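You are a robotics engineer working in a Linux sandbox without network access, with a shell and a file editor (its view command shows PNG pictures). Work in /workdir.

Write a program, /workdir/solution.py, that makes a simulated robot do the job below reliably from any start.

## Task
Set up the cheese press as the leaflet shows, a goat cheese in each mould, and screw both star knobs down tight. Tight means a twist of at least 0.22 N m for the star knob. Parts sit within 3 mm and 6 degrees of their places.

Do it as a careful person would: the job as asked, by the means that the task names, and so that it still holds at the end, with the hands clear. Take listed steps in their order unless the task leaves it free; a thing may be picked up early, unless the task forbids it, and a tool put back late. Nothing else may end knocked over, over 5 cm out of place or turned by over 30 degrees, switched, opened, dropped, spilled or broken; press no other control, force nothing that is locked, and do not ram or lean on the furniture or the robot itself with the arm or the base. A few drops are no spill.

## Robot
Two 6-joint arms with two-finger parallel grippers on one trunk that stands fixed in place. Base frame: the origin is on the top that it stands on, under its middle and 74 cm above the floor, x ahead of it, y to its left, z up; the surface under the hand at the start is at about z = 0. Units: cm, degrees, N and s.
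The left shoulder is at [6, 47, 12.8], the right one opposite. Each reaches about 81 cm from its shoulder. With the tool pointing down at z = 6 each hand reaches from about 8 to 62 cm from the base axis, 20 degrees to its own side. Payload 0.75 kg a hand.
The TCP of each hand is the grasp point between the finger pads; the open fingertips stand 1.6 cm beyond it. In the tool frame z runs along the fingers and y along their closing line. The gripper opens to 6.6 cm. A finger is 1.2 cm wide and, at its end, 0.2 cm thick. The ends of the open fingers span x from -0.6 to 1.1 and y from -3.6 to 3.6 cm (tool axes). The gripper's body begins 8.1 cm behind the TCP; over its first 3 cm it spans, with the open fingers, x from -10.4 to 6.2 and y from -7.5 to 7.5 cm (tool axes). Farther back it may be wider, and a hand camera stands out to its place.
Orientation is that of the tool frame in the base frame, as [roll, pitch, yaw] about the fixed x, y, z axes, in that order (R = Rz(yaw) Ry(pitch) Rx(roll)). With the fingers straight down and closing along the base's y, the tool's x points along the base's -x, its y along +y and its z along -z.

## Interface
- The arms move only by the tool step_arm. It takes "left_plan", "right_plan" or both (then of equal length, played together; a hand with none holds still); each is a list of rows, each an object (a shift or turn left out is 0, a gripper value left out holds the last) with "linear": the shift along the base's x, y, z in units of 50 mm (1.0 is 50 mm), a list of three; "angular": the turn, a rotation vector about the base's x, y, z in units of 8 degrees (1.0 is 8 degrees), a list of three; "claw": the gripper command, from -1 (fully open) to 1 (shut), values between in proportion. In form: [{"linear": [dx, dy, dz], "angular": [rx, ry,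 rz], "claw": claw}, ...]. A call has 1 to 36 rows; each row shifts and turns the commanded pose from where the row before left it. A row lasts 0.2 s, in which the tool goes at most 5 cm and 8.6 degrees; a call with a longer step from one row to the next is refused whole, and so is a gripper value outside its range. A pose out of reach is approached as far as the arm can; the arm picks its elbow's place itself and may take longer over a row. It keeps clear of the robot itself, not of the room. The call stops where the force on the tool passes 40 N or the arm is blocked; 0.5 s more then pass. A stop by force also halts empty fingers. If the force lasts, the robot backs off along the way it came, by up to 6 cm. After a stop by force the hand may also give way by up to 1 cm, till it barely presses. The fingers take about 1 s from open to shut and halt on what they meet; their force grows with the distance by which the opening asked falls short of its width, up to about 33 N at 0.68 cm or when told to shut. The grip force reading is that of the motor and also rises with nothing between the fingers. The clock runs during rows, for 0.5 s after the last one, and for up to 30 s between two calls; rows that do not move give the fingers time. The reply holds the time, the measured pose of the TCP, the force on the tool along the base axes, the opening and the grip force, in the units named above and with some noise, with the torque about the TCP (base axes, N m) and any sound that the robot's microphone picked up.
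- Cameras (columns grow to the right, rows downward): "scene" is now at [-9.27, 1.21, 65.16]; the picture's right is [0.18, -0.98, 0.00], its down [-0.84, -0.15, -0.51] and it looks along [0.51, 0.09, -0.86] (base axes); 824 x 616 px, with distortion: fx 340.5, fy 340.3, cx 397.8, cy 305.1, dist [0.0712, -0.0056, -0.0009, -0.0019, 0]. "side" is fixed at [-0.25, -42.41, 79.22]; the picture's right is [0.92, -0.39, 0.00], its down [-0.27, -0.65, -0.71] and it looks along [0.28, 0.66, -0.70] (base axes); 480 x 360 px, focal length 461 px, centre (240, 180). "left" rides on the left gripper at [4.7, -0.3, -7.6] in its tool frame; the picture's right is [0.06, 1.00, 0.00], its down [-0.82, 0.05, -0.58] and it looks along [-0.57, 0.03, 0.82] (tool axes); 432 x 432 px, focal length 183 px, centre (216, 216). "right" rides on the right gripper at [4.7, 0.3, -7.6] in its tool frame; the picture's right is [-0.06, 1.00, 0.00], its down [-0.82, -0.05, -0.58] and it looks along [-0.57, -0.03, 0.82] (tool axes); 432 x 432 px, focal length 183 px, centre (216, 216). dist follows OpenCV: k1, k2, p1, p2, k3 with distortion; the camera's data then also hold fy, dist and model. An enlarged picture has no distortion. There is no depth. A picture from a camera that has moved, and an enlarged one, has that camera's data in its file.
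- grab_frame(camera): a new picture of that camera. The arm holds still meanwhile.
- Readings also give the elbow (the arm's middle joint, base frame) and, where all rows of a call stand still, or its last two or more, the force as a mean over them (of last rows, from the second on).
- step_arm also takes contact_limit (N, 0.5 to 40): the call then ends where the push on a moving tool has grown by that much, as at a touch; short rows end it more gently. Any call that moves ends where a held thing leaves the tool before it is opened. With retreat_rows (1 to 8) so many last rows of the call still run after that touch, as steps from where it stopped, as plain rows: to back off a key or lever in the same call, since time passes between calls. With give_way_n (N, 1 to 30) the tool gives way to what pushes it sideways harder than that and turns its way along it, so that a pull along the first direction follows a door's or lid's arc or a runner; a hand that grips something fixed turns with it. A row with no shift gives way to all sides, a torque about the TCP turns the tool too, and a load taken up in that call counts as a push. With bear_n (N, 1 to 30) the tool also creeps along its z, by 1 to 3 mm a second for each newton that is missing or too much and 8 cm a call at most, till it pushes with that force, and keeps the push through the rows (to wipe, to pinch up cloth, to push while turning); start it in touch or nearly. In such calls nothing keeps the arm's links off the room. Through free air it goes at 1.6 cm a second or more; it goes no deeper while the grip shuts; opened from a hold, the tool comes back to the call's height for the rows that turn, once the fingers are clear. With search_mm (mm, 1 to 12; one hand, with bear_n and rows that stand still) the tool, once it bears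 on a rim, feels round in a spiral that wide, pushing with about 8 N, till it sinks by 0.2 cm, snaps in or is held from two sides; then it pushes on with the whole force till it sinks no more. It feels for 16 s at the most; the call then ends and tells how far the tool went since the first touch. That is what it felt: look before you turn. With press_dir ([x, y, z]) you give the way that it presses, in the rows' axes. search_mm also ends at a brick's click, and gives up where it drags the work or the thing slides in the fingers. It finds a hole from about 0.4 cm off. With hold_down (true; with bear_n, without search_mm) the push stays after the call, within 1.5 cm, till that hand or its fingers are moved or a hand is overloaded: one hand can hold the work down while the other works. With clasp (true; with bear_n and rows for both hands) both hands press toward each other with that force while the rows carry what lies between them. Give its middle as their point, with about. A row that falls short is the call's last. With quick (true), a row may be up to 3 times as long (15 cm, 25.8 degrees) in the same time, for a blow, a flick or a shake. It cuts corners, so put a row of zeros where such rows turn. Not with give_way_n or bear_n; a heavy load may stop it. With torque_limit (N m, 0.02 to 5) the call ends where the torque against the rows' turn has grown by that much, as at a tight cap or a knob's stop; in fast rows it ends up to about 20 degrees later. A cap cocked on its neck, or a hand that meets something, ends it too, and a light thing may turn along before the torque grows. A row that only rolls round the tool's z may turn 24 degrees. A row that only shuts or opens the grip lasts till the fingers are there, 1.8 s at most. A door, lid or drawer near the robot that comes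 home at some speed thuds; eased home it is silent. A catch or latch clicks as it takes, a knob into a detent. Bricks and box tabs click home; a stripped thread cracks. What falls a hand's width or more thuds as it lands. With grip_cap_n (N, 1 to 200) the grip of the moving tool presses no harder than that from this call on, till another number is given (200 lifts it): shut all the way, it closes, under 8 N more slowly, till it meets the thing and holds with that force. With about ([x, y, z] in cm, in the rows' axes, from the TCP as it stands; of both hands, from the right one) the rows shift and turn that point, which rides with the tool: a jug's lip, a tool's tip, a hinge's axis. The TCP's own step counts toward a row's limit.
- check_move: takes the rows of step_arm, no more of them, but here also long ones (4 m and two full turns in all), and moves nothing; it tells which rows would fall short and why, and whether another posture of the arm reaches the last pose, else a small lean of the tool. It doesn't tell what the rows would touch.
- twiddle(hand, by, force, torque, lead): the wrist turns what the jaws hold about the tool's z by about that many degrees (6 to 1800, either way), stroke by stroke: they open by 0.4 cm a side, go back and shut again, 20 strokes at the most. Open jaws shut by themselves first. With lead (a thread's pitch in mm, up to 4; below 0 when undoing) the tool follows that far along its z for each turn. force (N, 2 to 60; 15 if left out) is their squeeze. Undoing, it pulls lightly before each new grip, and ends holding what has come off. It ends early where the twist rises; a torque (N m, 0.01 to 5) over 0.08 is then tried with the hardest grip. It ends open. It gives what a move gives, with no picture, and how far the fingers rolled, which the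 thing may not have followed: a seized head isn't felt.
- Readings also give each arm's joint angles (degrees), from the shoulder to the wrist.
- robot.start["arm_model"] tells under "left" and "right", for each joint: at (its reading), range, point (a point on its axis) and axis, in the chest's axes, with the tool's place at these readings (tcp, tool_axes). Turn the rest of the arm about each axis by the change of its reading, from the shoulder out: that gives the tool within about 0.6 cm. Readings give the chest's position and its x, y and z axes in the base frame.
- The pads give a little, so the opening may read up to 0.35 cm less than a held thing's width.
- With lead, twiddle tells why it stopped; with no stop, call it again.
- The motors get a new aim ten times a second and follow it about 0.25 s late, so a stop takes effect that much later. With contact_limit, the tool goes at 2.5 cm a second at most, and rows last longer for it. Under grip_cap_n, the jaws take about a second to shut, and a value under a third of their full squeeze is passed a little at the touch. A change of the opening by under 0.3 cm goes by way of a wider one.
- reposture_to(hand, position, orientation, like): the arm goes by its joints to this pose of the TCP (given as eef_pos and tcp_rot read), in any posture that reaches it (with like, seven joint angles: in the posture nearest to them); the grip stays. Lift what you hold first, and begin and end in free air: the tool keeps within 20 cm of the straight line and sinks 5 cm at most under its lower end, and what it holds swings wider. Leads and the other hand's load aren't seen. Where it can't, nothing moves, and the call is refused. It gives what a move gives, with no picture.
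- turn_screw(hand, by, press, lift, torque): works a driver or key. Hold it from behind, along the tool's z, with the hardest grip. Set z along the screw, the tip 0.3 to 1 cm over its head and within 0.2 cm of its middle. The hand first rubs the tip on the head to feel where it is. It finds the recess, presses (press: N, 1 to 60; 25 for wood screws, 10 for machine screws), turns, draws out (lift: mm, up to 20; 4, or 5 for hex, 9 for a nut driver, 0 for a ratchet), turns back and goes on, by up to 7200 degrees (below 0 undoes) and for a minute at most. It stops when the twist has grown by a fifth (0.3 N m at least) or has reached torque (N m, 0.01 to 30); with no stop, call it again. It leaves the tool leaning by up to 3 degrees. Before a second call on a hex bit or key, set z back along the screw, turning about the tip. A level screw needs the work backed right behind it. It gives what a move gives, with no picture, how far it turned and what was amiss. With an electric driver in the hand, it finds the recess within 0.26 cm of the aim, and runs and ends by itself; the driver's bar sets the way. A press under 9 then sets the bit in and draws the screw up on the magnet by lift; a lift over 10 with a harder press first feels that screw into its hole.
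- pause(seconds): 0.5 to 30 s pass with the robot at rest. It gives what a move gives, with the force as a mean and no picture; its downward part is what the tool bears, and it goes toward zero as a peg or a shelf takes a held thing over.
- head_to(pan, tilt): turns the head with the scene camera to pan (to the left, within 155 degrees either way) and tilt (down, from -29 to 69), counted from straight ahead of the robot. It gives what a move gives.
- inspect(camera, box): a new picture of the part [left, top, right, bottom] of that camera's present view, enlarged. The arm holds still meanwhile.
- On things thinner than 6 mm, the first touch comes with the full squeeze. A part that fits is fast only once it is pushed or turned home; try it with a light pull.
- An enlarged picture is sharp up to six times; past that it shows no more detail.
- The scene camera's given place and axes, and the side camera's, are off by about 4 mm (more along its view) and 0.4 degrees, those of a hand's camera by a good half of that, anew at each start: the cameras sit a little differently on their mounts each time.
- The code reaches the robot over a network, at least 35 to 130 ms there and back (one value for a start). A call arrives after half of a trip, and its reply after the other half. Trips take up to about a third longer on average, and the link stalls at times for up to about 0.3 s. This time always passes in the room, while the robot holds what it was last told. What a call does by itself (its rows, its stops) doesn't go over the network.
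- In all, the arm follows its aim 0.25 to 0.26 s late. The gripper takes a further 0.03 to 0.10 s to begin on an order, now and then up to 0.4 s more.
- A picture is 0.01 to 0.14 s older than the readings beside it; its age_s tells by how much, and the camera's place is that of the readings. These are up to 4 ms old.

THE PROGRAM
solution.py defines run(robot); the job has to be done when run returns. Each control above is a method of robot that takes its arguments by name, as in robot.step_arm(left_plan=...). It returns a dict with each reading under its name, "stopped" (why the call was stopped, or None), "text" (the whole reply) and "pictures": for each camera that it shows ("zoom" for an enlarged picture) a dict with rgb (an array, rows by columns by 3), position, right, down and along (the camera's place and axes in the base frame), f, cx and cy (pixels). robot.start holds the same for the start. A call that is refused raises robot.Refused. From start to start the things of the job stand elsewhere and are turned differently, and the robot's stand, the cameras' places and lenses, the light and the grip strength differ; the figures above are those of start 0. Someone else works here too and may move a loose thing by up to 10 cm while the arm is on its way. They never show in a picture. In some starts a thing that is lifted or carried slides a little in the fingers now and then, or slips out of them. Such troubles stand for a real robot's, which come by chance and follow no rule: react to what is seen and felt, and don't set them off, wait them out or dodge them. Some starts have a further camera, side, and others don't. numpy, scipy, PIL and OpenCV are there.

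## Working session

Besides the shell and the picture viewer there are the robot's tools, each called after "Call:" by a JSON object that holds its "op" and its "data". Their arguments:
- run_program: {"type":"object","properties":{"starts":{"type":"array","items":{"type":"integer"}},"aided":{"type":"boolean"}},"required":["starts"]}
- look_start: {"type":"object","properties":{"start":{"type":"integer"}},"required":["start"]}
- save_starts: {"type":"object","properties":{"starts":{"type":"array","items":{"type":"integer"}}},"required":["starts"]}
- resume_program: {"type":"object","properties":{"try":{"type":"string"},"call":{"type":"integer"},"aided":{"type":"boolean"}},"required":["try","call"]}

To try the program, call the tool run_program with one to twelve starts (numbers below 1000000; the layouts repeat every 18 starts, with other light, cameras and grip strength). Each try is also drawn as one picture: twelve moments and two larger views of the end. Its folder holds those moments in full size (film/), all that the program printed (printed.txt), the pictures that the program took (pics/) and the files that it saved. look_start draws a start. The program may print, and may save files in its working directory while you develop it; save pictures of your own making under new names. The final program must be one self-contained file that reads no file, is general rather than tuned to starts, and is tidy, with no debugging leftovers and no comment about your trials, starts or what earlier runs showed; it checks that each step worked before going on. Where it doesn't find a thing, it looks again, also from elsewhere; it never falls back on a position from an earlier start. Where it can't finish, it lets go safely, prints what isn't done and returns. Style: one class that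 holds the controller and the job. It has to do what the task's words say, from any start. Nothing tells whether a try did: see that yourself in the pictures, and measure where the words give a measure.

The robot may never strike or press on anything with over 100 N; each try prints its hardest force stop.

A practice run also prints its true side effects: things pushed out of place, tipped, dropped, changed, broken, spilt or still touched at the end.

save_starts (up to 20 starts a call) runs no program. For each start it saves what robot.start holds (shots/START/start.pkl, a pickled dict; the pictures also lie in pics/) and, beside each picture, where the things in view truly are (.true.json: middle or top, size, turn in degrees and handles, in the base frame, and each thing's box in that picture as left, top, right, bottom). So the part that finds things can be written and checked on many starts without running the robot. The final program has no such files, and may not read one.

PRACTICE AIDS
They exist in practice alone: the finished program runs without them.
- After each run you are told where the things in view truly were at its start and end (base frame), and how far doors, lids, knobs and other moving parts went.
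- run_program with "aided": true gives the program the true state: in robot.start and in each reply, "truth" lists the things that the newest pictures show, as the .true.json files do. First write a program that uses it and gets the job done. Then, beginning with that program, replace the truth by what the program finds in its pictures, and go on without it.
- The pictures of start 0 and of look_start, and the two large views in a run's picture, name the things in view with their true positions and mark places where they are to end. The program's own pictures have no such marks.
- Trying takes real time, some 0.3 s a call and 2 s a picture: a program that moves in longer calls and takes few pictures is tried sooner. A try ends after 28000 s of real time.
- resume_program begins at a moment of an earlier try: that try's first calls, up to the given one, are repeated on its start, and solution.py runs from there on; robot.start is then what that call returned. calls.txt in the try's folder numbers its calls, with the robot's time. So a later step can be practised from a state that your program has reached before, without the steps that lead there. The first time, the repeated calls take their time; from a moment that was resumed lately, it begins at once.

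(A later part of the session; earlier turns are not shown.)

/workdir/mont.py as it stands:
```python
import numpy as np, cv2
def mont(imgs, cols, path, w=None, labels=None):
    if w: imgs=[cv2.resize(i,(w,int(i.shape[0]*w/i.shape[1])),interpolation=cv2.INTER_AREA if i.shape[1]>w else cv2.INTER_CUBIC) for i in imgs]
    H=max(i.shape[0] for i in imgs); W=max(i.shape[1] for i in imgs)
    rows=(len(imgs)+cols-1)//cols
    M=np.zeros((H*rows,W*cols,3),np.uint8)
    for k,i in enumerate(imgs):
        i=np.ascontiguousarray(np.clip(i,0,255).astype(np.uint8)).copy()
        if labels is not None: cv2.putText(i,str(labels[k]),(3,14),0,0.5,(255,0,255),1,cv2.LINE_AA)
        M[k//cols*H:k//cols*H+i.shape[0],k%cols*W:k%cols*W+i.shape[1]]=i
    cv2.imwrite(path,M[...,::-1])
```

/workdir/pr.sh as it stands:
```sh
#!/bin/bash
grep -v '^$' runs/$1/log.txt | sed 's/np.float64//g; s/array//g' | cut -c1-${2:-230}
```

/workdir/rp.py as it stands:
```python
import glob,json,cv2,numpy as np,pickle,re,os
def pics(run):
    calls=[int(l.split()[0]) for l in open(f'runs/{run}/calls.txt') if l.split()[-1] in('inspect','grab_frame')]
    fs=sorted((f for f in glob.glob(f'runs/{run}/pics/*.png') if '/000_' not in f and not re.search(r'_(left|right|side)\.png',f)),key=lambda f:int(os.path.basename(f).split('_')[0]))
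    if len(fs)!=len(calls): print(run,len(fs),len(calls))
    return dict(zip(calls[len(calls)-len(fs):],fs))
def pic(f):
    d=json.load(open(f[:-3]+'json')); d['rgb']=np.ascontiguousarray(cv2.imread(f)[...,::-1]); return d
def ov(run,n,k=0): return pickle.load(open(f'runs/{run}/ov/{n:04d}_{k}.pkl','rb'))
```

Call:
{"op": "run_program", "data": {"starts": [18,19,21,22,23,24,25,26,27,28,29,32]}}

```text
start 18: the program ran to its end; ended at 473 s after 480 calls; force stops 0; side effects: cp knob0 is still touched; picture: runs/019_start18/film.png
truly, at the start (base frame, cm): press base middle [19.7, 5.5, 9.4], turned -80.0 degrees; drain plate middle [34.2, -1.7, 1.5], turned -90.0 degrees; cheese mould middle [10.8, 29.2, 2.8], turned -74.0 degrees; goat cheese middle [22.7, 36.7, 3.1], turned -92.0 degrees; follower middle [20.2, 46.2, 2.0], turned -99.0 degrees; cheese mould middle [28.9, 26.7, 2.8], turned -84.0 degrees; goat cheese middle [30.7, 36.4, 3.1], turned -92.0 degrees; follower middle [27.7, 45.9, 2.0], turned -78.0 degrees; cheese mould middle [36.3, 24.9, 2.8], turned -91.0 degrees; goat cheese middle [38.7, 36.2, 3.1], turned -92.0 degrees; follower middle [38.7, 47.2, 2.0], turned -85.0 degrees; press bar middle [46.3, 4.5, 0.8], turned -92.0 degrees; spring collar middle [38.2, -16.7, 0.4], turned -108.0 degrees; spring collar middle [40.7, 4.0, 0.4], turned -96.0 degrees; spring middle [37.2, 16.7, 1.8], turned -79.0 degrees; spring collar middle [40.9, -1.1, 0.4], turned -99.0 degrees
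truly, at the end (base frame, cm): press base middle [20.2, 8.6, 9.4], turned -81.0 degrees; drain plate middle [34.2, -1.7, 1.5], turned -90.0 degrees; cheese mould middle [10.8, 29.2, 2.8], turned -74.0 degrees; goat cheese middle [22.7, 36.7, 3.1], turned -92.0 degrees; follower middle [20.2, 46.2, 2.0], turned -99.0 degrees; cheese mould middle [28.9, 26.7, 2.8], turned -84.0 degrees; goat cheese middle [30.7, 36.4, 3.1], turned -92.0 degrees; follower middle [27.7, 45.9, 2.0], turned -78.0 degrees; cheese mould middle [36.3, 24.9, 2.8], turned -91.0 degrees; goat cheese middle [38.7, 36.2, 3.1], turned -92.0 degrees; follower middle [38.7, 47.2, 2.0], turned -85.0 degrees; press bar middle [46.3, 4.5, 0.8], turned -92.0 degrees; spring collar middle [38.2, -16.7, 0.4], turned -108.0 degrees; spring collar middle [40.7, 4.0, 0.4], turned -96.0 degrees; spring middle [37.2, 16.7, 1.8], turned -79.0 degrees; spring collar middle [40.9, -1.1, 0.4], turned -99.0 degrees

start 19: the program ran to its end; ended at 489 s after 496 calls; force stops 0; side effects: cp knob1 is still touched; picture: runs/019_start19/film.png
truly, at the start (base frame, cm): press base middle [20.8, 1.6, 9.4], turned -95.0 degrees; drain plate middle [33.8, -5.2, 1.5], turned -86.0 degrees; cheese mould middle [17.3, 22.6, 2.8], turned -89.0 degrees; goat cheese middle [19.8, 36.2, 3.1], turned -90.0 degrees; follower middle [21.7, 49.6, 2.0], turned -101.0 degrees; cheese mould middle [25.3, 26.8, 2.8], turned -93.0 degrees; goat cheese middle [27.8, 36.2, 3.1], turned -90.0 degrees; follower middle [29.1, 45.3, 2.0], turned -72.0 degrees; cheese mould middle [32.9, 26.3, 2.8], turned -111.0 degrees; goat cheese middle [35.8, 36.1, 3.1], turned -90.0 degrees; follower middle [41.0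, 45.9, 2.0], turned -103.0 degrees; press bar middle [46.3, 4.1, 0.8], turned -92.0 degrees; spring collar middle [40.5, -10.2, 0.4], turned -92.0 degrees; spring collar middle [40.9, 3.0, 0.4], turned -84.0 degrees; spring middle [35.2, 17.3, 1.8], turned -68.0 degrees; spring collar middle [40.7, -2.9, 0.4], turned -85.0 degrees
truly, at the end (base frame, cm): press base middle [21.5, 2.0, 9.4], turned -97.0 degrees; drain plate middle [33.8, -5.2, 1.5], turned -86.0 degrees; cheese mould middle [17.3, 22.6, 2.8], turned -89.0 degrees; goat cheese middle [19.8, 36.2, 3.1], turned -90.0 degrees; follower middle [21.7, 49.6, 2.0], turned -101.0 degrees; cheese mould middle [25.3, 26.8, 2.8], turned -93.0 degrees; goat cheese middle [27.8, 36.2, 3.1], turned -90.0 degrees; follower middle [29.1, 45.3, 2.0], turned -72.0 degrees; cheese mould middle [32.9, 26.3, 2.8], turned -111.0 degrees; goat cheese middle [35.8, 36.1, 3.1], turned -90.0 degrees; follower middle [41.0, 45.9, 2.0], turned -103.0 degrees; press bar middle [46.3, 4.1, 0.8], turned -92.0 degrees; spring collar middle [40.5, -10.2, 0.4], turned -92.0 degrees; spring collar middle [40.9, 3.0, 0.4], turned -84.0 degrees; spring middle [35.2, 17.3, 1.8], turned -68.0 degrees; spring collar middle [40.7, -2.9, 0.4], turned -85.0 degrees

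start 21: the program ran to its end; ended at 433 s after 418 calls; force stops 0; side effects: cp knob0 is still touched; picture: runs/019_start21/film.png
truly, at the start (base frame, cm): press base middle [17.5, 4.7, 9.4], turned -108.0 degrees; drain plate middle [33.5, 0.4, 1.5], turned -87.0 degrees; cheese mould middle [18.3, 26.1, 2.8], turned -88.0 degrees; goat cheese middle [20.5, 36.0, 3.1], turned -90.0 degrees; follower middle [19.9, 45.3, 2.0], turned -52.0 degrees; cheese mould middle [26.3, 27.0, 2.8], turned -85.0 degrees; goat cheese middle [28.5, 36.0, 3.1], turned -90.0 degrees; follower middle [30.0, 47.2, 2.0], turned -87.0 degrees; cheese mould middle [36.3, 26.1, 2.8], turned -96.0 degrees; goat cheese middle [36.5, 36.0, 3.1], turned -90.0 degrees; follower middle [39.5, 49.0, 2.0], turned -112.0 degrees; press bar middle [46.8, 1.9, 0.8], turned -90.0 degrees; spring collar middle [37.3, -15.2, 0.4], turned -95.0 degrees; spring collar middle [41.4, 3.4, 0.4], turned -99.0 degrees; spring middle [40.3, 15.5, 1.8], turned -86.0 degrees; spring collar middle [41.1, -2.6, 0.4], turned -104.0 degrees
truly, at the end (base frame, cm): press base middle [27.7, -30.6, 13.9], turned -52.0 degrees; drain plate middle [33.0, 7.2, 1.5], turned -87.0 degrees; cheese mould middle [18.3, 26.1, 2.8], turned -88.0 degrees; goat cheese middle [20.5, 36.0, 3.1], turned -90.0 degrees; follower middle [19.9, 45.3, 2.0], turned -52.0 degrees; cheese mould middle [26.3, 27.0, 2.8], turned -85.0 degrees; goat cheese middle [28.5, 36.0, 3.1], turned -90.0 degrees; follower middle [30.0, 47.2, 2.0], turned -87.0 degrees; cheese mould middle [36.3, 26.1, 2.8], turned -96.0 degrees; goat cheese middle [36.5, 36.0, 3.1], turned -90.0 degrees; follower middle [39.5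, 49.0, 2.0], turned -112.0 degrees; press bar middle [46.8, 1.9, 0.8], turned -90.0 degrees; spring collar middle [37.3, -15.2, 0.4], turned -95.0 degrees; spring collar middle [41.4, 3.4, 0.4], turned -99.0 degrees; spring middle [40.3, 15.5, 1.8], turned -86.0 degrees; spring collar middle [41.1, -2.6, 0.4], turned -104.0 degrees

start 22: the program ran to its end; ended at 450 s after 440 calls; force stops 0; side effects: cp knob0 is still touched; picture: runs/019_start22/film.png
truly, at the start (base frame, cm): press base middle [17.6, 2.6, 9.4], turned -87.0 degrees; drain plate middle [30.7, -5.6, 1.5], turned -88.0 degrees; cheese mould middle [17.7, 23.4, 2.8], turned -83.0 degrees; goat cheese middle [18.0, 35.8, 3.1], turned -91.0 degrees; follower middle [20.8, 48.4, 2.0], turned -82.0 degrees; cheese mould middle [28.9, 26.3, 2.8], turned -83.0 degrees; goat cheese middle [26.0, 35.7, 3.1], turned -91.0 degrees; follower middle [28.6, 44.8, 2.0], turned -118.0 degrees; cheese mould middle [36.5, 26.6, 2.8], turned -90.0 degrees; goat cheese middle [34.0, 35.5, 3.1], turned -91.0 degrees; follower middle [40.2, 45.2, 2.0], turned -82.0 degrees; press bar middle [46.7, 4.1, 0.8], turned -89.0 degrees; spring collar middle [38.7, -12.9, 0.4], turned -113.0 degrees; spring collar middle [39.4, 1.4, 0.4], turned -110.0 degrees; spring middle [37.2, 17.8, 1.8], turned -102.0 degrees; spring collar middle [41.2, -6.3, 0.4], turned -98.0 degrees
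truly, at the end (base frame, cm): press base middle [17.7, 2.0, 9.4], turned -87.0 degrees; drain plate middle [30.7, -5.6, 1.5], turned -88.0 degrees; cheese mould middle [17.7, 23.4, 2.8], turned -83.0 degrees; goat cheese middle [18.0, 35.8, 3.1], turned -91.0 degrees; follower middle [20.8, 48.4, 2.0], turned -82.0 degrees; cheese mould middle [28.9, 26.3, 2.8], turned -83.0 degrees; goat cheese middle [26.0, 35.7, 3.1], turned -91.0 degrees; follower middle [28.6, 44.8, 2.0], turned -118.0 degrees; cheese mould middle [36.5, 26.6, 2.8], turned -90.0 degrees; goat cheese middle [34.0, 35.5, 3.1], turned -91.0 degrees; follower middle [40.2, 45.2, 2.0], turned -82.0 degrees; press bar middle [46.7, 4.1, 0.8], turned -89.0 degrees; spring collar middle [38.7, -12.9, 0.4], turned -113.0 degrees; spring collar middle [39.4, 1.4, 0.4], turned -110.0 degrees; spring middle [37.2, 17.8, 1.8], turned -102.0 degrees; spring collar middle [41.2, -6.3, 0.4], turned -98.0 degrees

start 23: the program ran to its end; ended at 446 s after 459 calls; force stops 0; side effects: cp knob1 is still touched; picture: runs/019_start23/film.png
truly, at the start (base frame, cm): press base middle [19.4, 1.6, 9.4], turned -83.0 degrees; drain plate middle [33.5, -1.3, 1.5], turned -88.0 degrees; cheese mould middle [17.0, 25.5, 2.8], turned -123.0 degrees; goat cheese middle [20.5, 36.0, 3.1], turned -90.0 degrees; follower middle [22.0, 46.2, 2.0], turned -89.0 degrees; cheese mould middle [28.4, 27.0, 2.8], turned -77.0 degrees; goat cheese middle [28.5, 36.0, 3.1], turned -90.0 degrees; follower middle [29.7, 45.6, 2.0], turned -88.0 degrees; cheese mould middle [35.8, 22.5, 2.8], turned -88.0 degrees; goat cheese middle [36.5, 36.0, 3.1], turned -90.0 degrees; follower middle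 [46.9, 42.8, 2.0], turned -88.0 degrees; press bar middle [46.0, -2.2, 0.8], turned -89.0 degrees; spring collar middle [34.1, -20.5, 0.4], turned -120.0 degrees; spring collar middle [40.8, 3.3, 0.4], turned -90.0 degrees; spring middle [39.5, 12.7, 1.8], turned -98.0 degrees; spring collar middle [40.6, -3.5, 0.4], turned -94.0 degrees
truly, at the end (base frame, cm): press base middle [20.7, 2.5, 9.4], turned -78.0 degrees; drain plate middle [33.5, -1.3, 1.5], turned -88.0 degrees; cheese mould middle [17.0, 25.5, 2.8], turned -123.0 degrees; goat cheese middle [20.5, 36.0, 3.1], turned -90.0 degrees; follower middle [22.0, 46.2, 2.0], turned -89.0 degrees; cheese mould middle [28.4, 27.0, 2.8], turned -77.0 degrees; goat cheese middle [28.5, 36.0, 3.1], turned -90.0 degrees; follower middle [29.7, 45.6, 2.0], turned -88.0 degrees; cheese mould middle [35.8, 22.5, 2.8], turned -88.0 degrees; goat cheese middle [36.5, 36.0, 3.1], turned -90.0 degrees; follower middle [46.9, 42.8, 2.0], turned -88.0 degrees; press bar middle [46.0, -2.2, 0.8], turned -89.0 degrees; spring collar middle [34.1, -20.5, 0.4], turned -120.0 degrees; spring collar middle [40.8, 3.3, 0.4], turned -90.0 degrees; spring middle [39.5, 12.7, 1.8], turned -98.0 degrees; spring collar middle [40.6, -3.5, 0.4], turned -94.0 degrees

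start 24: the program ran to its end; ended at 522 s after 493 calls; force stops 0; side effects: cp knob1 is still touched; picture: runs/019_start24/film.png
truly, at the start (base frame, cm): press base middle [17.4, 5.9, 9.4], turned -89.0 degrees; drain plate middle [32.9, 2.2, 1.5], turned -100.0 degrees; cheese mould middle [18.2, 26.3, 2.8], turned -87.0 degrees; goat cheese middle [20.6, 35.1, 3.1], turned -88.0 degrees; follower middle [19.4, 44.6, 2.0], turned -109.0 degrees; cheese mould middle [29.2, 26.1, 2.8], turned -84.0 degrees; goat cheese middle [28.6, 35.4, 3.1], turned -88.0 degrees; follower middle [28.5, 45.4, 2.0], turned -113.0 degrees; cheese mould middle [36.5, 26.6, 2.8], turned -90.0 degrees; goat cheese middle [36.6, 35.6, 3.1], turned -88.0 degrees; follower middle [47.6, 41.1, 2.0], turned -103.0 degrees; press bar middle [46.1, -0.6, 0.8], turned -90.0 degrees; spring collar middle [34.5, -20.8, 0.4], turned -65.0 degrees; spring collar middle [40.9, 2.5, 0.4], turned -90.0 degrees; spring middle [40.5, 15.4, 1.8], turned -94.0 degrees; spring collar middle [40.8, -5.4, 0.4], turned -88.0 degrees
truly, at the end (base frame, cm): press base middle [17.5, 5.4, 9.4], turned -88.0 degrees; drain plate middle [32.9, 2.2, 1.5], turned -100.0 degrees; cheese mould middle [18.2, 26.3, 2.8], turned -87.0 degrees; goat cheese middle [20.6, 35.1, 3.1], turned -88.0 degrees; follower middle [19.4, 44.6, 2.0], turned -109.0 degrees; cheese mould middle [29.2, 26.1, 2.8], turned -84.0 degrees; goat cheese middle [28.6, 35.4, 3.1], turned -88.0 degrees; follower middle [28.5, 45.4, 2.0], turned -113.0 degrees; cheese mould middle [36.5, 26.6, 2.8], turned -90.0 degrees; goat cheese middle [36.6, 35.6, 3.1], turned -88.0 degrees; follower middle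 [47.6, 41.1, 2.0], turned -103.0 degrees; press bar middle [46.1, -0.6, 0.8], turned -90.0 degrees; spring collar middle [40.9, 2.5, 0.4], turned -90.0 degrees; spring middle [40.5, 15.4, 1.8], turned -94.0 degrees; spring collar middle [40.8, -5.4, 0.4], turned -88.0 degrees; spring collar middle [41.2, 10.2, 0.4], turned -93.0 degrees

start 25: the program ran to its end; ended at 474 s after 488 calls; force stops 0; side effects: cp knob0 is still touched; picture: runs/019_start25/film.png
truly, at the start (base frame, cm): press base middle [18.1, 4.7, 9.4], turned -103.0 degrees; drain plate middle [33.2, 1.6, 1.5], turned -95.0 degrees; cheese mould middle [14.7, 26.8, 2.8], turned -104.0 degrees; goat cheese middle [24.2, 35.5, 3.1], turned -87.0 degrees; follower middle [14.8, 35.8, 2.0], turned -77.0 degrees; cheese mould middle [29.1, 26.3, 2.8], turned -93.0 degrees; goat cheese middle [32.2, 35.9, 3.1], turned -87.0 degrees; follower middle [20.5, 47.0, 2.0], turned -90.0 degrees; cheese mould middle [39.8, 26.3, 2.8], turned -98.0 degrees; goat cheese middle [40.2, 36.4, 3.1], turned -87.0 degrees; follower middle [36.3, 46.6, 2.0], turned -76.0 degrees; press bar middle [47.0, 4.5, 0.8], turned -90.0 degrees; spring collar middle [39.3, -15.7, 0.4], turned -73.0 degrees; spring collar middle [40.5, 3.2, 0.4], turned -86.0 degrees; spring middle [36.8, 17.4, 1.8], turned -119.0 degrees; spring collar middle [41.5, -6.1, 0.4], turned -78.0 degrees
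truly, at the end (base frame, cm): press base middle [19.1, 5.1, 9.4], turned -116.0 degrees; drain plate middle [33.2, 1.6, 1.5], turned -95.0 degrees; cheese mould middle [14.7, 26.8, 2.8], turned -104.0 degrees; goat cheese middle [24.2, 35.5, 3.1], turned -87.0 degrees; follower middle [14.8, 35.8, 2.0], turned -77.0 degrees; cheese mould middle [29.1, 26.3, 2.8], turned -93.0 degrees; goat cheese middle [32.2, 35.9, 3.1], turned -87.0 degrees; follower middle [20.5, 47.0, 2.0], turned -90.0 degrees; cheese mould middle [39.8, 26.3, 2.8], turned -98.0 degrees; goat cheese middle [40.2, 36.4, 3.1], turned -87.0 degrees; follower middle [36.3, 46.6, 2.0], turned -76.0 degrees; press bar middle [47.0, 4.5, 0.8], turned -90.0 degrees; spring collar middle [39.3, -15.7, 0.4], turned -73.0 degrees; spring collar middle [40.5, 3.2, 0.4], turned -86.0 degrees; spring middle [36.8, 17.4, 1.8], turned -119.0 degrees; spring collar middle [41.5, -6.1, 0.4], turned -78.0 degrees

start 26: the program ran to its end; ended at 519 s after 503 calls; force stops 0; side effects: cp knob1 is still touched; picture: runs/019_start26/film.png
truly, at the start (base frame, cm): press base middle [16.9, 3.4, 9.4], turned -74.0 degrees; drain plate middle [33.0, 0.2, 1.5], turned -94.0 degrees; cheese mould middle [16.7, 26.0, 2.8], turned -65.0 degrees; goat cheese middle [19.0, 36.3, 3.1], turned -89.0 degrees; follower middle [20.3, 46.6, 2.0], turned -64.0 degrees; cheese mould middle [25.5, 26.5, 2.8], turned -69.0 degrees; goat cheese middle [27.0, 36.5, 3.1], turned -89.0 degrees; follower middle [28.7, 45.3, 2.0], turned -94.0 degrees; cheese mould middle [34.4, 26.5, 2.8], turned -97.0 degrees; goat cheese middle [35.0, 36.7, 3.1], turned -89.0 degrees; follower middle [37.0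, 49.8, 2.0], turned -118.0 degrees; press bar middle [46.5, -0.2, 0.8], turned -91.0 degrees; spring collar middle [29.6, -21.0, 0.4], turned -103.0 degrees; spring collar middle [40.2, 3.6, 0.4], turned -81.0 degrees; spring middle [39.6, 15.4, 1.8], turned -123.0 degrees; spring collar middle [40.7, -1.5, 0.4], turned -90.0 degrees
truly, at the end (base frame, cm): press base middle [16.8, 4.6, 9.4], turned -74.0 degrees; drain plate middle [33.0, 0.2, 1.5], turned -94.0 degrees; cheese mould middle [16.7, 26.0, 2.8], turned -65.0 degrees; goat cheese middle [19.0, 36.3, 3.1], turned -89.0 degrees; follower middle [20.3, 46.6, 2.0], turned -64.0 degrees; cheese mould middle [25.5, 26.5, 2.8], turned -69.0 degrees; goat cheese middle [27.0, 36.5, 3.1], turned -89.0 degrees; follower middle [28.7, 45.3, 2.0], turned -94.0 degrees; cheese mould middle [34.4, 26.5, 2.8], turned -97.0 degrees; goat cheese middle [35.0, 36.7, 3.1], turned -89.0 degrees; follower middle [37.0, 49.8, 2.0], turned -118.0 degrees; press bar middle [46.5, -0.2, 0.8], turned -91.0 degrees; spring collar middle [29.6, -21.0, 0.4], turned -103.0 degrees; spring collar middle [40.2, 3.6, 0.4], turned -81.0 degrees; spring middle [39.6, 15.4, 1.8], turned -123.0 degrees; spring collar middle [40.7, -1.5, 0.4], turned -90.0 degrees

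start 27: the program ran to its end; ended at 517 s after 532 calls; force stops 0; side effects: cp knob1 is still touched; picture: runs/019_start27/film.png
truly, at the start (base frame, cm): press base middle [20.5, 5.4, 9.4], turned -95.0 degrees; drain plate middle [33.2, -2.2, 1.5], turned -92.0 degrees; cheese mould middle [8.6, 15.8, 2.8], turned -107.0 degrees; goat cheese middle [19.1, 36.0, 3.1], turned -89.0 degrees; follower middle [19.7, 49.9, 2.0], turned -103.0 degrees; cheese mould middle [26.9, 26.1, 2.8], turned -93.0 degrees; goat cheese middle [27.1, 36.2, 3.1], turned -89.0 degrees; follower middle [28.7, 47.9, 2.0], turned -86.0 degrees; cheese mould middle [35.8, 25.7, 2.8], turned -80.0 degrees; goat cheese middle [35.1, 36.4, 3.1], turned -89.0 degrees; follower middle [46.1, 41.9, 2.0], turned -109.0 degrees; press bar middle [47.0, 0.0, 0.8], turned -93.0 degrees; spring collar middle [37.5, -16.8, 0.4], turned -60.0 degrees; spring collar middle [40.7, 3.8, 0.4], turned -94.0 degrees; spring middle [38.4, 14.2, 1.8], turned -90.0 degrees; spring collar middle [40.1, -1.5, 0.4], turned -84.0 degrees
truly, at the end (base frame, cm): press base middle [21.7, 5.6, 9.4], turned -107.0 degrees; drain plate middle [33.2, -2.2, 1.5], turned -92.0 degrees; cheese mould middle [8.6, 15.8, 2.8], turned -107.0 degrees; goat cheese middle [19.1, 36.0, 3.1], turned -89.0 degrees; follower middle [19.7, 49.9, 2.0], turned -103.0 degrees; cheese mould middle [26.9, 26.1, 2.8], turned -93.0 degrees; goat cheese middle [27.1, 36.2, 3.1], turned -89.0 degrees; follower middle [28.7, 47.9, 2.0], turned -86.0 degrees; cheese mould middle [35.8, 25.7, 2.8], turned -80.0 degrees; goat cheese middle [35.1, 36.4, 3.1], turned -89.0 degrees; follower middle [46.1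, 41.9, 2.0], turned -109.0 degrees; press bar middle [47.0, 0.0, 0.8], turned -93.0 degrees; spring collar middle [40.7, 3.8, 0.4], turned -94.0 degrees; spring middle [38.4, 14.2, 1.8], turned -90.0 degrees; spring collar middle [40.1, -1.5, 0.4], turned -84.0 degrees; spring collar middle [40.0, 9.4, 0.4], turned -89.0 degrees

start 28: the program ran to its end; ended at 440 s after 434 calls; force stops 0; side effects: cp knob1 is still touched; picture: runs/019_start28/film.png
truly, at the start (base frame, cm): press base middle [20.0, 4.7, 9.4], turned -98.0 degrees; drain plate middle [34.1, 0.4, 1.5], turned -91.0 degrees; cheese mould middle [16.1, 25.5, 2.8], turned -86.0 degrees; goat cheese middle [21.3, 36.7, 3.1], turned -91.0 degrees; follower middle [10.4, 35.1, 2.0], turned -76.0 degrees; cheese mould middle [26.9, 25.7, 2.8], turned -82.0 degrees; goat cheese middle [29.3, 36.6, 3.1], turned -91.0 degrees; follower middle [28.1, 45.4, 2.0], turned -73.0 degrees; cheese mould middle [35.4, 25.4, 2.8], turned -111.0 degrees; goat cheese middle [37.3, 36.4, 3.1], turned -91.0 degrees; follower middle [37.8, 49.0, 2.0], turned -118.0 degrees; press bar middle [47.5, 3.3, 0.8], turned -90.0 degrees; spring collar middle [34.9, -20.0, 0.4], turned -82.0 degrees; spring collar middle [42.3, 3.6, 0.4], turned -100.0 degrees; spring middle [43.1, 14.6, 1.8], turned -76.0 degrees; spring collar middle [29.7, -16.0, 0.4], turned -122.0 degrees
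truly, at the end (base frame, cm): press base middle [20.0, 4.0, 9.7], turned -97.0 degrees; drain plate middle [34.1, 0.4, 1.5], turned -91.0 degrees; cheese mould middle [16.1, 25.5, 2.8], turned -86.0 degrees; goat cheese middle [21.3, 36.7, 3.1], turned -91.0 degrees; follower middle [10.4, 35.1, 2.0], turned -76.0 degrees; cheese mould middle [26.9, 25.7, 2.8], turned -82.0 degrees; goat cheese middle [29.3, 36.6, 3.1], turned -91.0 degrees; follower middle [28.1, 45.4, 2.0], turned -73.0 degrees; cheese mould middle [35.4, 25.4, 2.8], turned -111.0 degrees; goat cheese middle [37.3, 36.4, 3.1], turned -91.0 degrees; follower middle [37.8, 49.0, 2.0], turned -118.0 degrees; press bar middle [47.5, 3.3, 0.8], turned -90.0 degrees; spring collar middle [34.9, -20.0, 0.4], turned -82.0 degrees; spring collar middle [42.3, 3.6, 0.4], turned -100.0 degrees; spring middle [43.1, 14.6, 1.8], turned -76.0 degrees; spring collar middle [29.7, -16.0, 0.4], turned -122.0 degrees

start 29: the program ran to its end; ended at 492 s after 444 calls; force stops 0; side effects: cp knob1 is still touched; picture: runs/019_start29/film.png
truly, at the start (base frame, cm): press base middle [19.4, 4.1, 9.4], turned -96.0 degrees; drain plate middle [34.5, -4.1, 1.5], turned -91.0 degrees; cheese mould middle [12.8, 25.0, 2.8], turned -87.0 degrees; goat cheese middle [20.0, 36.0, 3.1], turned -92.0 degrees; follower middle [18.6, 47.3, 2.0], turned -121.0 degrees; cheese mould middle [28.8, 25.1, 2.8], turned -83.0 degrees; goat cheese middle [28.0, 35.7, 3.1], turned -92.0 degrees; follower middle [30.1, 47.8, 2.0], turned -91.0 degrees; cheese mould middle [36.8, 24.9, 2.8], turned -106.0 degrees; goat cheese middle [36.0, 35.5, 3.1], turned -92.0 degrees; follower middle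 [45.4, 39.7, 2.0], turned -77.0 degrees; press bar middle [47.0, 4.5, 0.8], turned -90.0 degrees; spring collar middle [27.9, -22.7, 0.4], turned -98.0 degrees; spring collar middle [42.0, 2.9, 0.4], turned -93.0 degrees; spring middle [36.2, 15.0, 1.8], turned -99.0 degrees; spring collar middle [42.0, -2.1, 0.4], turned -74.0 degrees
truly, at the end (base frame, cm): press base middle [19.7, 3.4, 9.4], turned -95.0 degrees; drain plate middle [34.5, -4.1, 1.5], turned -91.0 degrees; cheese mould middle [12.8, 25.0, 2.8], turned -87.0 degrees; goat cheese middle [20.0, 36.0, 3.1], turned -92.0 degrees; follower middle [18.6, 47.3, 2.0], turned -121.0 degrees; cheese mould middle [28.8, 25.1, 2.8], turned -83.0 degrees; goat cheese middle [28.0, 35.7, 3.1], turned -92.0 degrees; follower middle [30.1, 47.8, 2.0], turned -91.0 degrees; cheese mould middle [36.8, 24.9, 2.8], turned -106.0 degrees; goat cheese middle [36.0, 35.5, 3.1], turned -92.0 degrees; follower middle [45.4, 39.7, 2.0], turned -77.0 degrees; press bar middle [47.0, 4.5, 0.8], turned -90.0 degrees; spring collar middle [27.9, -22.7, 0.4], turned -98.0 degrees; spring collar middle [42.0, 2.9, 0.4], turned -93.0 degrees; spring middle [36.2, 15.0, 1.8], turned -99.0 degrees; spring collar middle [42.0, -2.1, 0.4], turned -74.0 degrees

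start 32: the program ran to its end; ended at 465 s after 463 calls; force stops 0; side effects: cp knob1 is still touched; picture: runs/019_start32/film.png
truly, at the start (base frame, cm): press base middle [21.9, 1.3, 9.4], turned -87.0 degrees; drain plate middle [33.6, -1.4, 1.5], turned -86.0 degrees; cheese mould middle [10.9, 25.5, 2.8], turned -115.0 degrees; goat cheese middle [15.0, 36.4, 3.1], turned -90.0 degrees; follower middle [20.6, 49.2, 2.0], turned -66.0 degrees; cheese mould middle [20.2, 22.4, 2.8], turned -98.0 degrees; goat cheese middle [23.0, 36.3, 3.1], turned -90.0 degrees; follower middle [28.9, 46.9, 2.0], turned -120.0 degrees; cheese mould middle [35.1, 25.5, 2.8], turned -86.0 degrees; goat cheese middle [31.0, 36.3, 3.1], turned -90.0 degrees; follower middle [42.8, 47.6, 2.0], turned -121.0 degrees; press bar middle [46.3, 4.0, 0.8], turned -87.0 degrees; spring collar middle [31.6, -19.2, 0.4], turned -119.0 degrees; spring collar middle [40.7, 1.2, 0.4], turned -87.0 degrees; spring middle [38.9, 14.8, 1.8], turned -86.0 degrees; spring collar middle [40.7, -6.3, 0.4], turned -84.0 degrees
truly, at the end (base frame, cm): press base middle [21.8, 1.3, 9.4], turned -87.0 degrees; drain plate middle [33.6, -1.4, 1.5], turned -86.0 degrees; cheese mould middle [10.9, 25.5, 2.8], turned -115.0 degrees; goat cheese middle [15.0, 36.4, 3.1], turned -90.0 degrees; follower middle [20.6, 49.2, 2.0], turned -66.0 degrees; cheese mould middle [20.2, 22.4, 2.8], turned -98.0 degrees; goat cheese middle [23.0, 36.3, 3.1], turned -90.0 degrees; follower middle [28.9, 46.9, 2.0], turned -120.0 degrees; cheese mould middle [35.1, 25.5, 2.8], turned -86.0 degrees; goat cheese middle [31.0, 36.3, 3.1], turned -90.0 degrees; follower middle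 [42.8, 47.6, 2.0], turned -121.0 degrees; press bar middle [46.3, 4.0, 0.8], turned -87.0 degrees; spring collar middle [31.6, -19.2, 0.4], turned -119.0 degrees; spring collar middle [40.7, 1.2, 0.4], turned -87.0 degrees; spring middle [38.9, 14.8, 1.8], turned -86.0 degrees; spring collar middle [40.7, -6.3, 0.4], turned -84.0 degrees
```

```bash
cd /workdir; for s in 22 24 27 32; do echo "== $s"; ./pr.sh 019_start$s 200 | grep 'TRIAL\|MISHAP' | sed 's/.*TRIAL right//; s/  */ /g; s/\[ /[/g; s/ \]/]/g'; done
```

```text
== 22
 [0 0] at [0. -0.05 0.02] moved [0.15 0.08 0.03] [0.08 0.23 0.03] True pull 0.12 -5.3 back 0.02 off 0.81
 [0.15 0.] at [0.15 -0.08 0.01] moved [0.13 0. 0.] [0.24 0.05 0.02] True pull 0.18 -3.8 back 0.37 off 0.38
 [0. 0.15] at [-0.01 0.28 -0.26] moved [0.07 0.07 -0.] [-0.1 -0.04 -0.05] True pull 0.16 -9.7 back 0.22 off 0.57
 [-0.15 0.] at [-0.14 -0.01 0.05] moved [0.05 0.08 -0.] [-0.12 0.03 -0.03] True pull 0.19 -4.9 back 0.46 off 0.51
 [-0. -0.15] at [0.02 -0.28 0.03] moved [0.08 0.09 0.02] [0.05 -0.02 0.01] True pull 0.10 -3.6 back 0.02 off 0.78
 [0.3 0.] at [0.29 -0.02 0.02] moved [0.13 0.17 0.02] [-0.1 0.11 0.] True pull 0.15 -6.0 back 0.33 off 0.74
 [0.21 0.21] at [0.39 0.19 -0.08] moved [0.19 0.31 0.02] [-0.11 0.09 0.04] True pull 0.04 -5.2 back 0.04 off 0.63
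 [0. 0.3] at [-0.03 0.35 -0.31] moved [-0.01 0.08 -0.03] [-0.2 0. -0.16] True pull 0.03 -8.8 back -0.15 off 0.84
 [-0.21 0.21] at [-0.23 0.17 -0.03] moved [0.16 0.11 -0.06] [0.02 0.2 -0.33] True pull 0.14 -9.8 back 0.54 off 0.68
 [-0.3 0.] at [-0.28 -0.02 -0.01] moved [0.04 0.07 -0.] [-0.26 0.05 0.01] True pull 0.17 -5.7 back 0.50 off 0.80
 [-0.21 -0.21] at [-0.13 -0.23 -0.02] moved [0.05 0.09 0.] [-0.23 0.04 -0.] True pull 0.03 -4.2 back -0.02 off 0.70
 [-0. -0.3] at [-0. -0.35 -0.03] moved [0.14 0.14 0.01] [0.02 0.2 0.02] True pull 0.34 -3.9 back 0.41 off 0.77
 [0.21 -0.21] at [0.3 -0.19 -0.06] moved [0.23 0.11 0.01] [0.19 0.22 -0.04] True pull 0.09 -4.8 back 0.00 off 0.67
 [0.45 0.] at [0.6 -0.05 -0.11] moved [0.16 0.21 0.02] [-0.25 0.31 0.08] True pull 0.46 -3.5 back 0.53 off 0.95
 [0. 0.45] at [0.23 0.34 -0.07] moved [0.03 0.16 -0.] [-0.31 0.08 0.03] True pull 0.11 -4.7 back 0.03 off 0.70
 [-0.45 0.] at [-0.42 -0.01 -0.03] moved [-0.02 -0. -0.02] [-0.21 -0.13 0.] True pull 0.08 -5.0 back -0.03 off 0.74
 [-0. -0.45] at [0.02 -0.54 -0.12] moved [0.23 0.14 0.02] [0.09 0.25 0.05] True pull 0.08 -3.9 back 0.00 off 0.76
 [0 0] at [0.02 -0.02 -0.07] moved [0.09 0.14 -0.02] [0.19 0.13 0.04] True pull -0.00 -4.2 back -0.01 off 0.77
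== 24
 [0 0] at [-0.05 0.03 -0.3] moved [-0.05 0.09 -0.04] [-0.22 -0.07 -0.26] True pull 0.02 -7.1 back -0.31 off 0.84
 [0.15 0.] at [0.18 -0.01 -0.38] moved [-0.01 0.02 -0.01] [-0.31 -0.07 -0.1] True pull 0.48 -0.4 back 0.36 off 0.78
 [0. 0.15] at [-0.1 0.02 -0.69] moved [-0.02 0.06 -0.05] [-0.12 -0.07 -0.2] True pull 0.01 -8.3 back -0.34 off 0.93
 [-0.15 0.] at [-0.22 0.08 -1.11] moved [-0.05 0.08 -0.05] [-0.33 -0.08 -0.15] True pull 0.23 -8.7 back 0.13 off 0.78
 [-0. -0.15] at [0. -0.09 -1.04] moved [-0.11 0.05 -0.] [-0.36 -0.11 0.04] True pull 0.39 -4.4 back 0.57 off 0.75
 [0.3 0.] at [0.22 -0.01 -0.98] moved [0.02 0.2 -0.07] [-0.04 0.2 -0.15] True pull 0.52 -4.6 back 0.59 off 0.85
 [0.21 0.21] at [0.27 0.11 -1.04] moved [0.02 0.11 -0.01] [-0.4 0.11 -0.13] True pull 0.41 -4.7 back 0.54 off 0.95
 [0. 0.3] at [-0.12 0.35 -1.24] moved [0.01 0.03 -0.14] [-0.17 -0.11 -0.18] True pull 0.04 -7.7 back -0.36 off 0.96
 [-0.21 0.21] at [-0.18 0.24 -1.09] moved [-0.06 0.11 -0.1] [-0.29 -0.09 -0.28] True pull 0.42 -3.3 back 0.37 off 0.92
 [-0.3 0.] at [-0.38 0.04 -1.09] moved [0.04 0.13 -0.13] [-0.27 -0.02 -0.22] True pull 0.28 -3.9 back 0.34 off 0.64
 [-0.21 -0.21] at [-0.19 -0.17 -1.03] moved [0.02 0.08 -0.18] [-0.13 -0.08 -0.22] True pull 0.52 -4.8 back 0.40 off 0.87
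 [-0. -0.3] at [-0.01 -0.23 -1.04] moved [-0.06 0.03 -0.] [-0.48 -0.18 0.06] True pull 0.31 -4.9 back 0.67 off 0.56
 [0.21 -0.21] at [0.23 -0.29 -0.95] moved [-0.02 -0.02 -0.01] [-0.22 -0.3 -0.01] True pull 0.31 -4.2 back 0.33 off 0.67
 [0.45 0.] at [0.45 -0.01 -1.15] moved [-0.11 0.08 -0.15] [-0.42 -0.03 -0.12] True pull 0.56 -5.7 back 0.60 off 0.85
 [0. 0.45] at [-0.02 0.47 -1.08] moved [-0.09 0.07 -0.22] [-0.34 0.02 -0.24] True pull 0.70 -3.5 back 0.62 off 0.98
 [-0.45 0.] at [-0.48 0.07 -1.04] moved [-0.09 0.08 0.03] [-0.44 -0.02 0.05] True pull 0.56 -4.7 back 0.84 off 0.85
 [-0. -0.45] at [-0.04 -0.33 -0.96] moved [-0.03 0.17 -0.19] [-0.32 0.19 -0.35] True pull 0.70 -4.0 back 0.57 off 0.92
 [0 0] at [-0.02 0.01 -1.12] moved [-0.05 0.09 0.01] [-0.29 -0. 0.02] True pull 0.41 -5.4 back 0.55 off 0.61
== 27
 [0 0] at [-0.01 -0.07 -0.11] moved [0.16 0.33 -0.3] [-0.14 0.42 -0.41] True pull 0.11 -7.9 back -0.40 off 0.65
 [0.15 0.] at [0.14 0.03 -0.12] moved [-0.01 0.08 -0.01] [-0.4 -0.08 -0.03] True pull 0.01 0.8 back -0.36 off 0.79
 [0. 0.15] at [-0.02 0.21 -0.49] moved [0.03 -0.16 -0.05] [-0.19 0.11 -0.1] True pull 0.09 -6.7 back -0.10 off 0.81
 [-0.15 0.] at [-0.15 0.01 -0.61] moved [0.04 -0.01 -0.] [0.4 0.55 -0.1] True pull 0.08 -9.1 back -0.07 off 0.81
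 [-0. -0.15] at [0.05 -0.13 -0.42] moved [-0.13 0.08 -0.1] [-0.35 0.16 -0.25] True pull 0.05 -11.0 back -0.20 off 0.91
 [0.3 0.] at [0.39 -0.01 -0.43] moved [-0.02 0.15 -0.01] [-0.34 0.01 -0.27] True pull 0.04 -3.9 back -0.24 off 0.96
 [0.21 0.21] at [0.27 0.15 -0.37] moved [-0.09 0.11 0.01] [-0.64 0.02 -0.01] True pull 0.18 -4.1 back 0.29 off 0.49
 [0. 0.3] at [-0.06 0.3 -0.37] moved [-0.2 0.05 0.] [-0.92 -0.21 -0.38] True pull 0.01 -2.0 back -0.66 off 1.31
 [-0.21 0.21] at [-0.07 0.15 -0.38] moved [0.01 0.04 -0.04] [-0.81 -0.17 -0.43] True pull 0.00 -4.8 back -0.72 off 0.97
 [-0.3 0.] at [-0.29 -0.02 -0.28] moved [0.03 0.09 -0.08] [-0.35 -0.08 -0.15] True pull -0.01 -1.8 back -0.18 off 0.65
 [-0.21 -0.21] at [0.03 -0.27 -0.44] moved [0.09 0.22 -0.03] [-0.33 0.18 -0.59] True pull 0.38 -5.7 back 0.22 off 0.74
 [-0. -0.3] at [0.19 -0.14 -1.16] moved [-0.04 0.18 -0.01] [-0.47 0.02 0.02] True pull 0.11 -5.6 back -0.04 off 0.98
 [0.21 -0.21] at [0.42 -0.1 -0.77] moved [0.25 0.33 0.01] [0.11 0.27 0.04] True pull 0.09 -5.3 back -0.46 off 0.82
 [0.45 0.] at [0.7 0.05 -0.92] moved [0.2 0.35 -0.05] [0.15 0.58 -0.29] True pull 0.17 -3.5 back 0.33 off 0.48
 [0. 0.45] at [0.44 0.61 -0.78] moved [-0.09 0.22 -0.15] [-1.51 -0.54 -0.25] True pull 0.15 -4.4 back 0.16 off 0.67
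 [-0.45 0.] at [-0.39 -0.03 -0.42] moved [-0.11 0.09 0.] [-0.51 0.08 -0.66] True pull 0.35 -5.9 back 0.18 off 0.81
 [-0. -0.45] at [0.44 -0.37 -0.87] moved [-0.09 0.28 0.08] [-0.91 0.18 -0.28] True pull 0.21 -4.5 back 0.17 off 0.30
 [0 0] at [-0.08 0.09 -1.1] moved [0.04 0.13 -0.1] [-0.3 -0.15 0.] True pull 0.24 -4.5 back 0.55 off 0.47
== 32
 [0 0] at [0.02 -0.08 0.05] moved [0.19 0.03 0.02] [0.11 -0.16 0.05] True pull -0.00 0.6 back 0.03 off 0.23
 [0.15 0.] at [0.09 -0.02 0.05] moved [0.08 0.2 -0.] [0.04 0.19 0.01] True pull 0.01 -2.5 back 0.01 off 0.31
 [0. 0.15] at [0.09 0.17 0.13] moved [-0.01 0.1 -0.01] [-0.13 -0.02 0.01] True pull 0.27 -4.0 back 0.05 off 0.64
 [-0.15 0.] at [-0.12 -0.1 0.12] moved [0.04 0.11 -0.01] [-0.2 -0.08 0.02] True pull 0.11 -3.0 back 0.01 off 0.86
 [-0. -0.15] at [0.06 -0.18 0.12] moved [-0.03 0.11 0.] [-0.18 -0.11 0.02] True pull 0.18 -3.4 back 0.22 off 0.54
 [0.3 0.] at [0.37 -0.04 0.13] moved [0.01 0.03 -0.02] [-0.07 -0.21 -0.02] True pull 0.03 -5.0 back -0.02 off 0.73
 [0.21 0.21] at [0.23 0.13 0.07] moved [0.09 0.14 0.02] [-0.05 0.12 0.01] True pull 0.15 -3.0 back 0.16 off 0.41
 [0. 0.3] at [-0.05 0.35 -0.21] moved [0.01 0.04 -0.02] [-0.18 -0.02 -0.11] True pull 0.19 -9.8 back 0.23 off 0.63
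 [-0.21 0.21] at [-0.24 0.15 -0.2] moved [-0.01 0.06 -0.02] [-0.23 -0.02 -0.12] True pull 0.21 -7.6 back 0.26 off 0.51
 [-0.3 0.] at [-0.31 -0.02 -0.2] moved [0.01 0.04 -0.03] [-0.41 -0.04 -0.12] True pull 0.23 -7.3 back 0.22 off 0.60
 [-0.21 -0.21] at [-0.26 -0.17 -0.21] moved [0. 0.03 -0.02] [-0.05 0.01 -0.1] True pull 0.21 -7.3 back 0.33 off 0.48
 [-0. -0.3] at [-0.03 -0.32 -0.22] moved [-0.01 0.03 -0.02] [-0.02 0.01 -0.08] True pull 0.11 -5.5 back -0.09 off 0.52
 [0.21 -0.21] at [0.2 -0.23 0.04] moved [0.07 0.16 0.] [-0.4 -0.16 -0.07] True pull 0.41 -4.8 back 0.35 off 0.78
 [0.45 0.] at [0.42 -0.05 0.02] moved [-0.03 0.15 0.01] [-0.6 -0.05 0.04] True pull 0.16 -4.0 back 0.23 off 0.54
 [0. 0.45] at [-0.02 0.44 0.03] moved [-0.1 0.1 0.01] [-0.61 -0.2 0.05] True pull 0.29 -1.4 back 0.27 off 0.64
 [-0.45 0.] at [-0.38 -0.05 0.05] moved [-0.12 0.13 -0.01] [-0.73 -0.15 0.02] True pull 0.18 -3.3 back 0.35 off 0.61
 [-0. -0.45] at [-0.07 -0.39 -0.22] moved [-0.02 0.04 -0.02] [-0.1 0.01 -0.13] True pull 0.12 -7.7 back -0.26 off 1.06
 [0 0] at [0.02 -0.05 -0.2] moved [-0.15 0.06 0.04] [-0.55 -0.25 -0.25] True pull 0.06 -8.9 back -0.21 off 0.90
```

```bash
cd /workdir && cat > t42.py <<'E'
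from rp import *
from mont import mont
import sys
ims=[];lab=[]
for a in sys.argv[1:]:
    s,k=map(int,a.split(':')); run=f'019_start{s}'; P=pics(run)
    L=open(f'runs/{run}/log.txt').read().split('\n'); T=[i for i,l in enumerate(L) if 'TRIAL' in l]
    n=int([l for l in L[:T[k]] if ' lower ' in l][-1].split()[0])
    n=min(m for m in P if m>n)+1
    im=cv2.imread(P[n])[...,::-1]; ims.append(np.clip((im/255)**.55*255,0,255).astype(np.uint8)); lab.append(a)
mont(ims,4,'pics/a.png',labels=lab,w=432)
E
python3 t42.py 22:0 22:2 22:7 22:17 32:0 32:3 32:7 32:9 24:0 27:0 27:1 27:2
```

```text
(no output)
```

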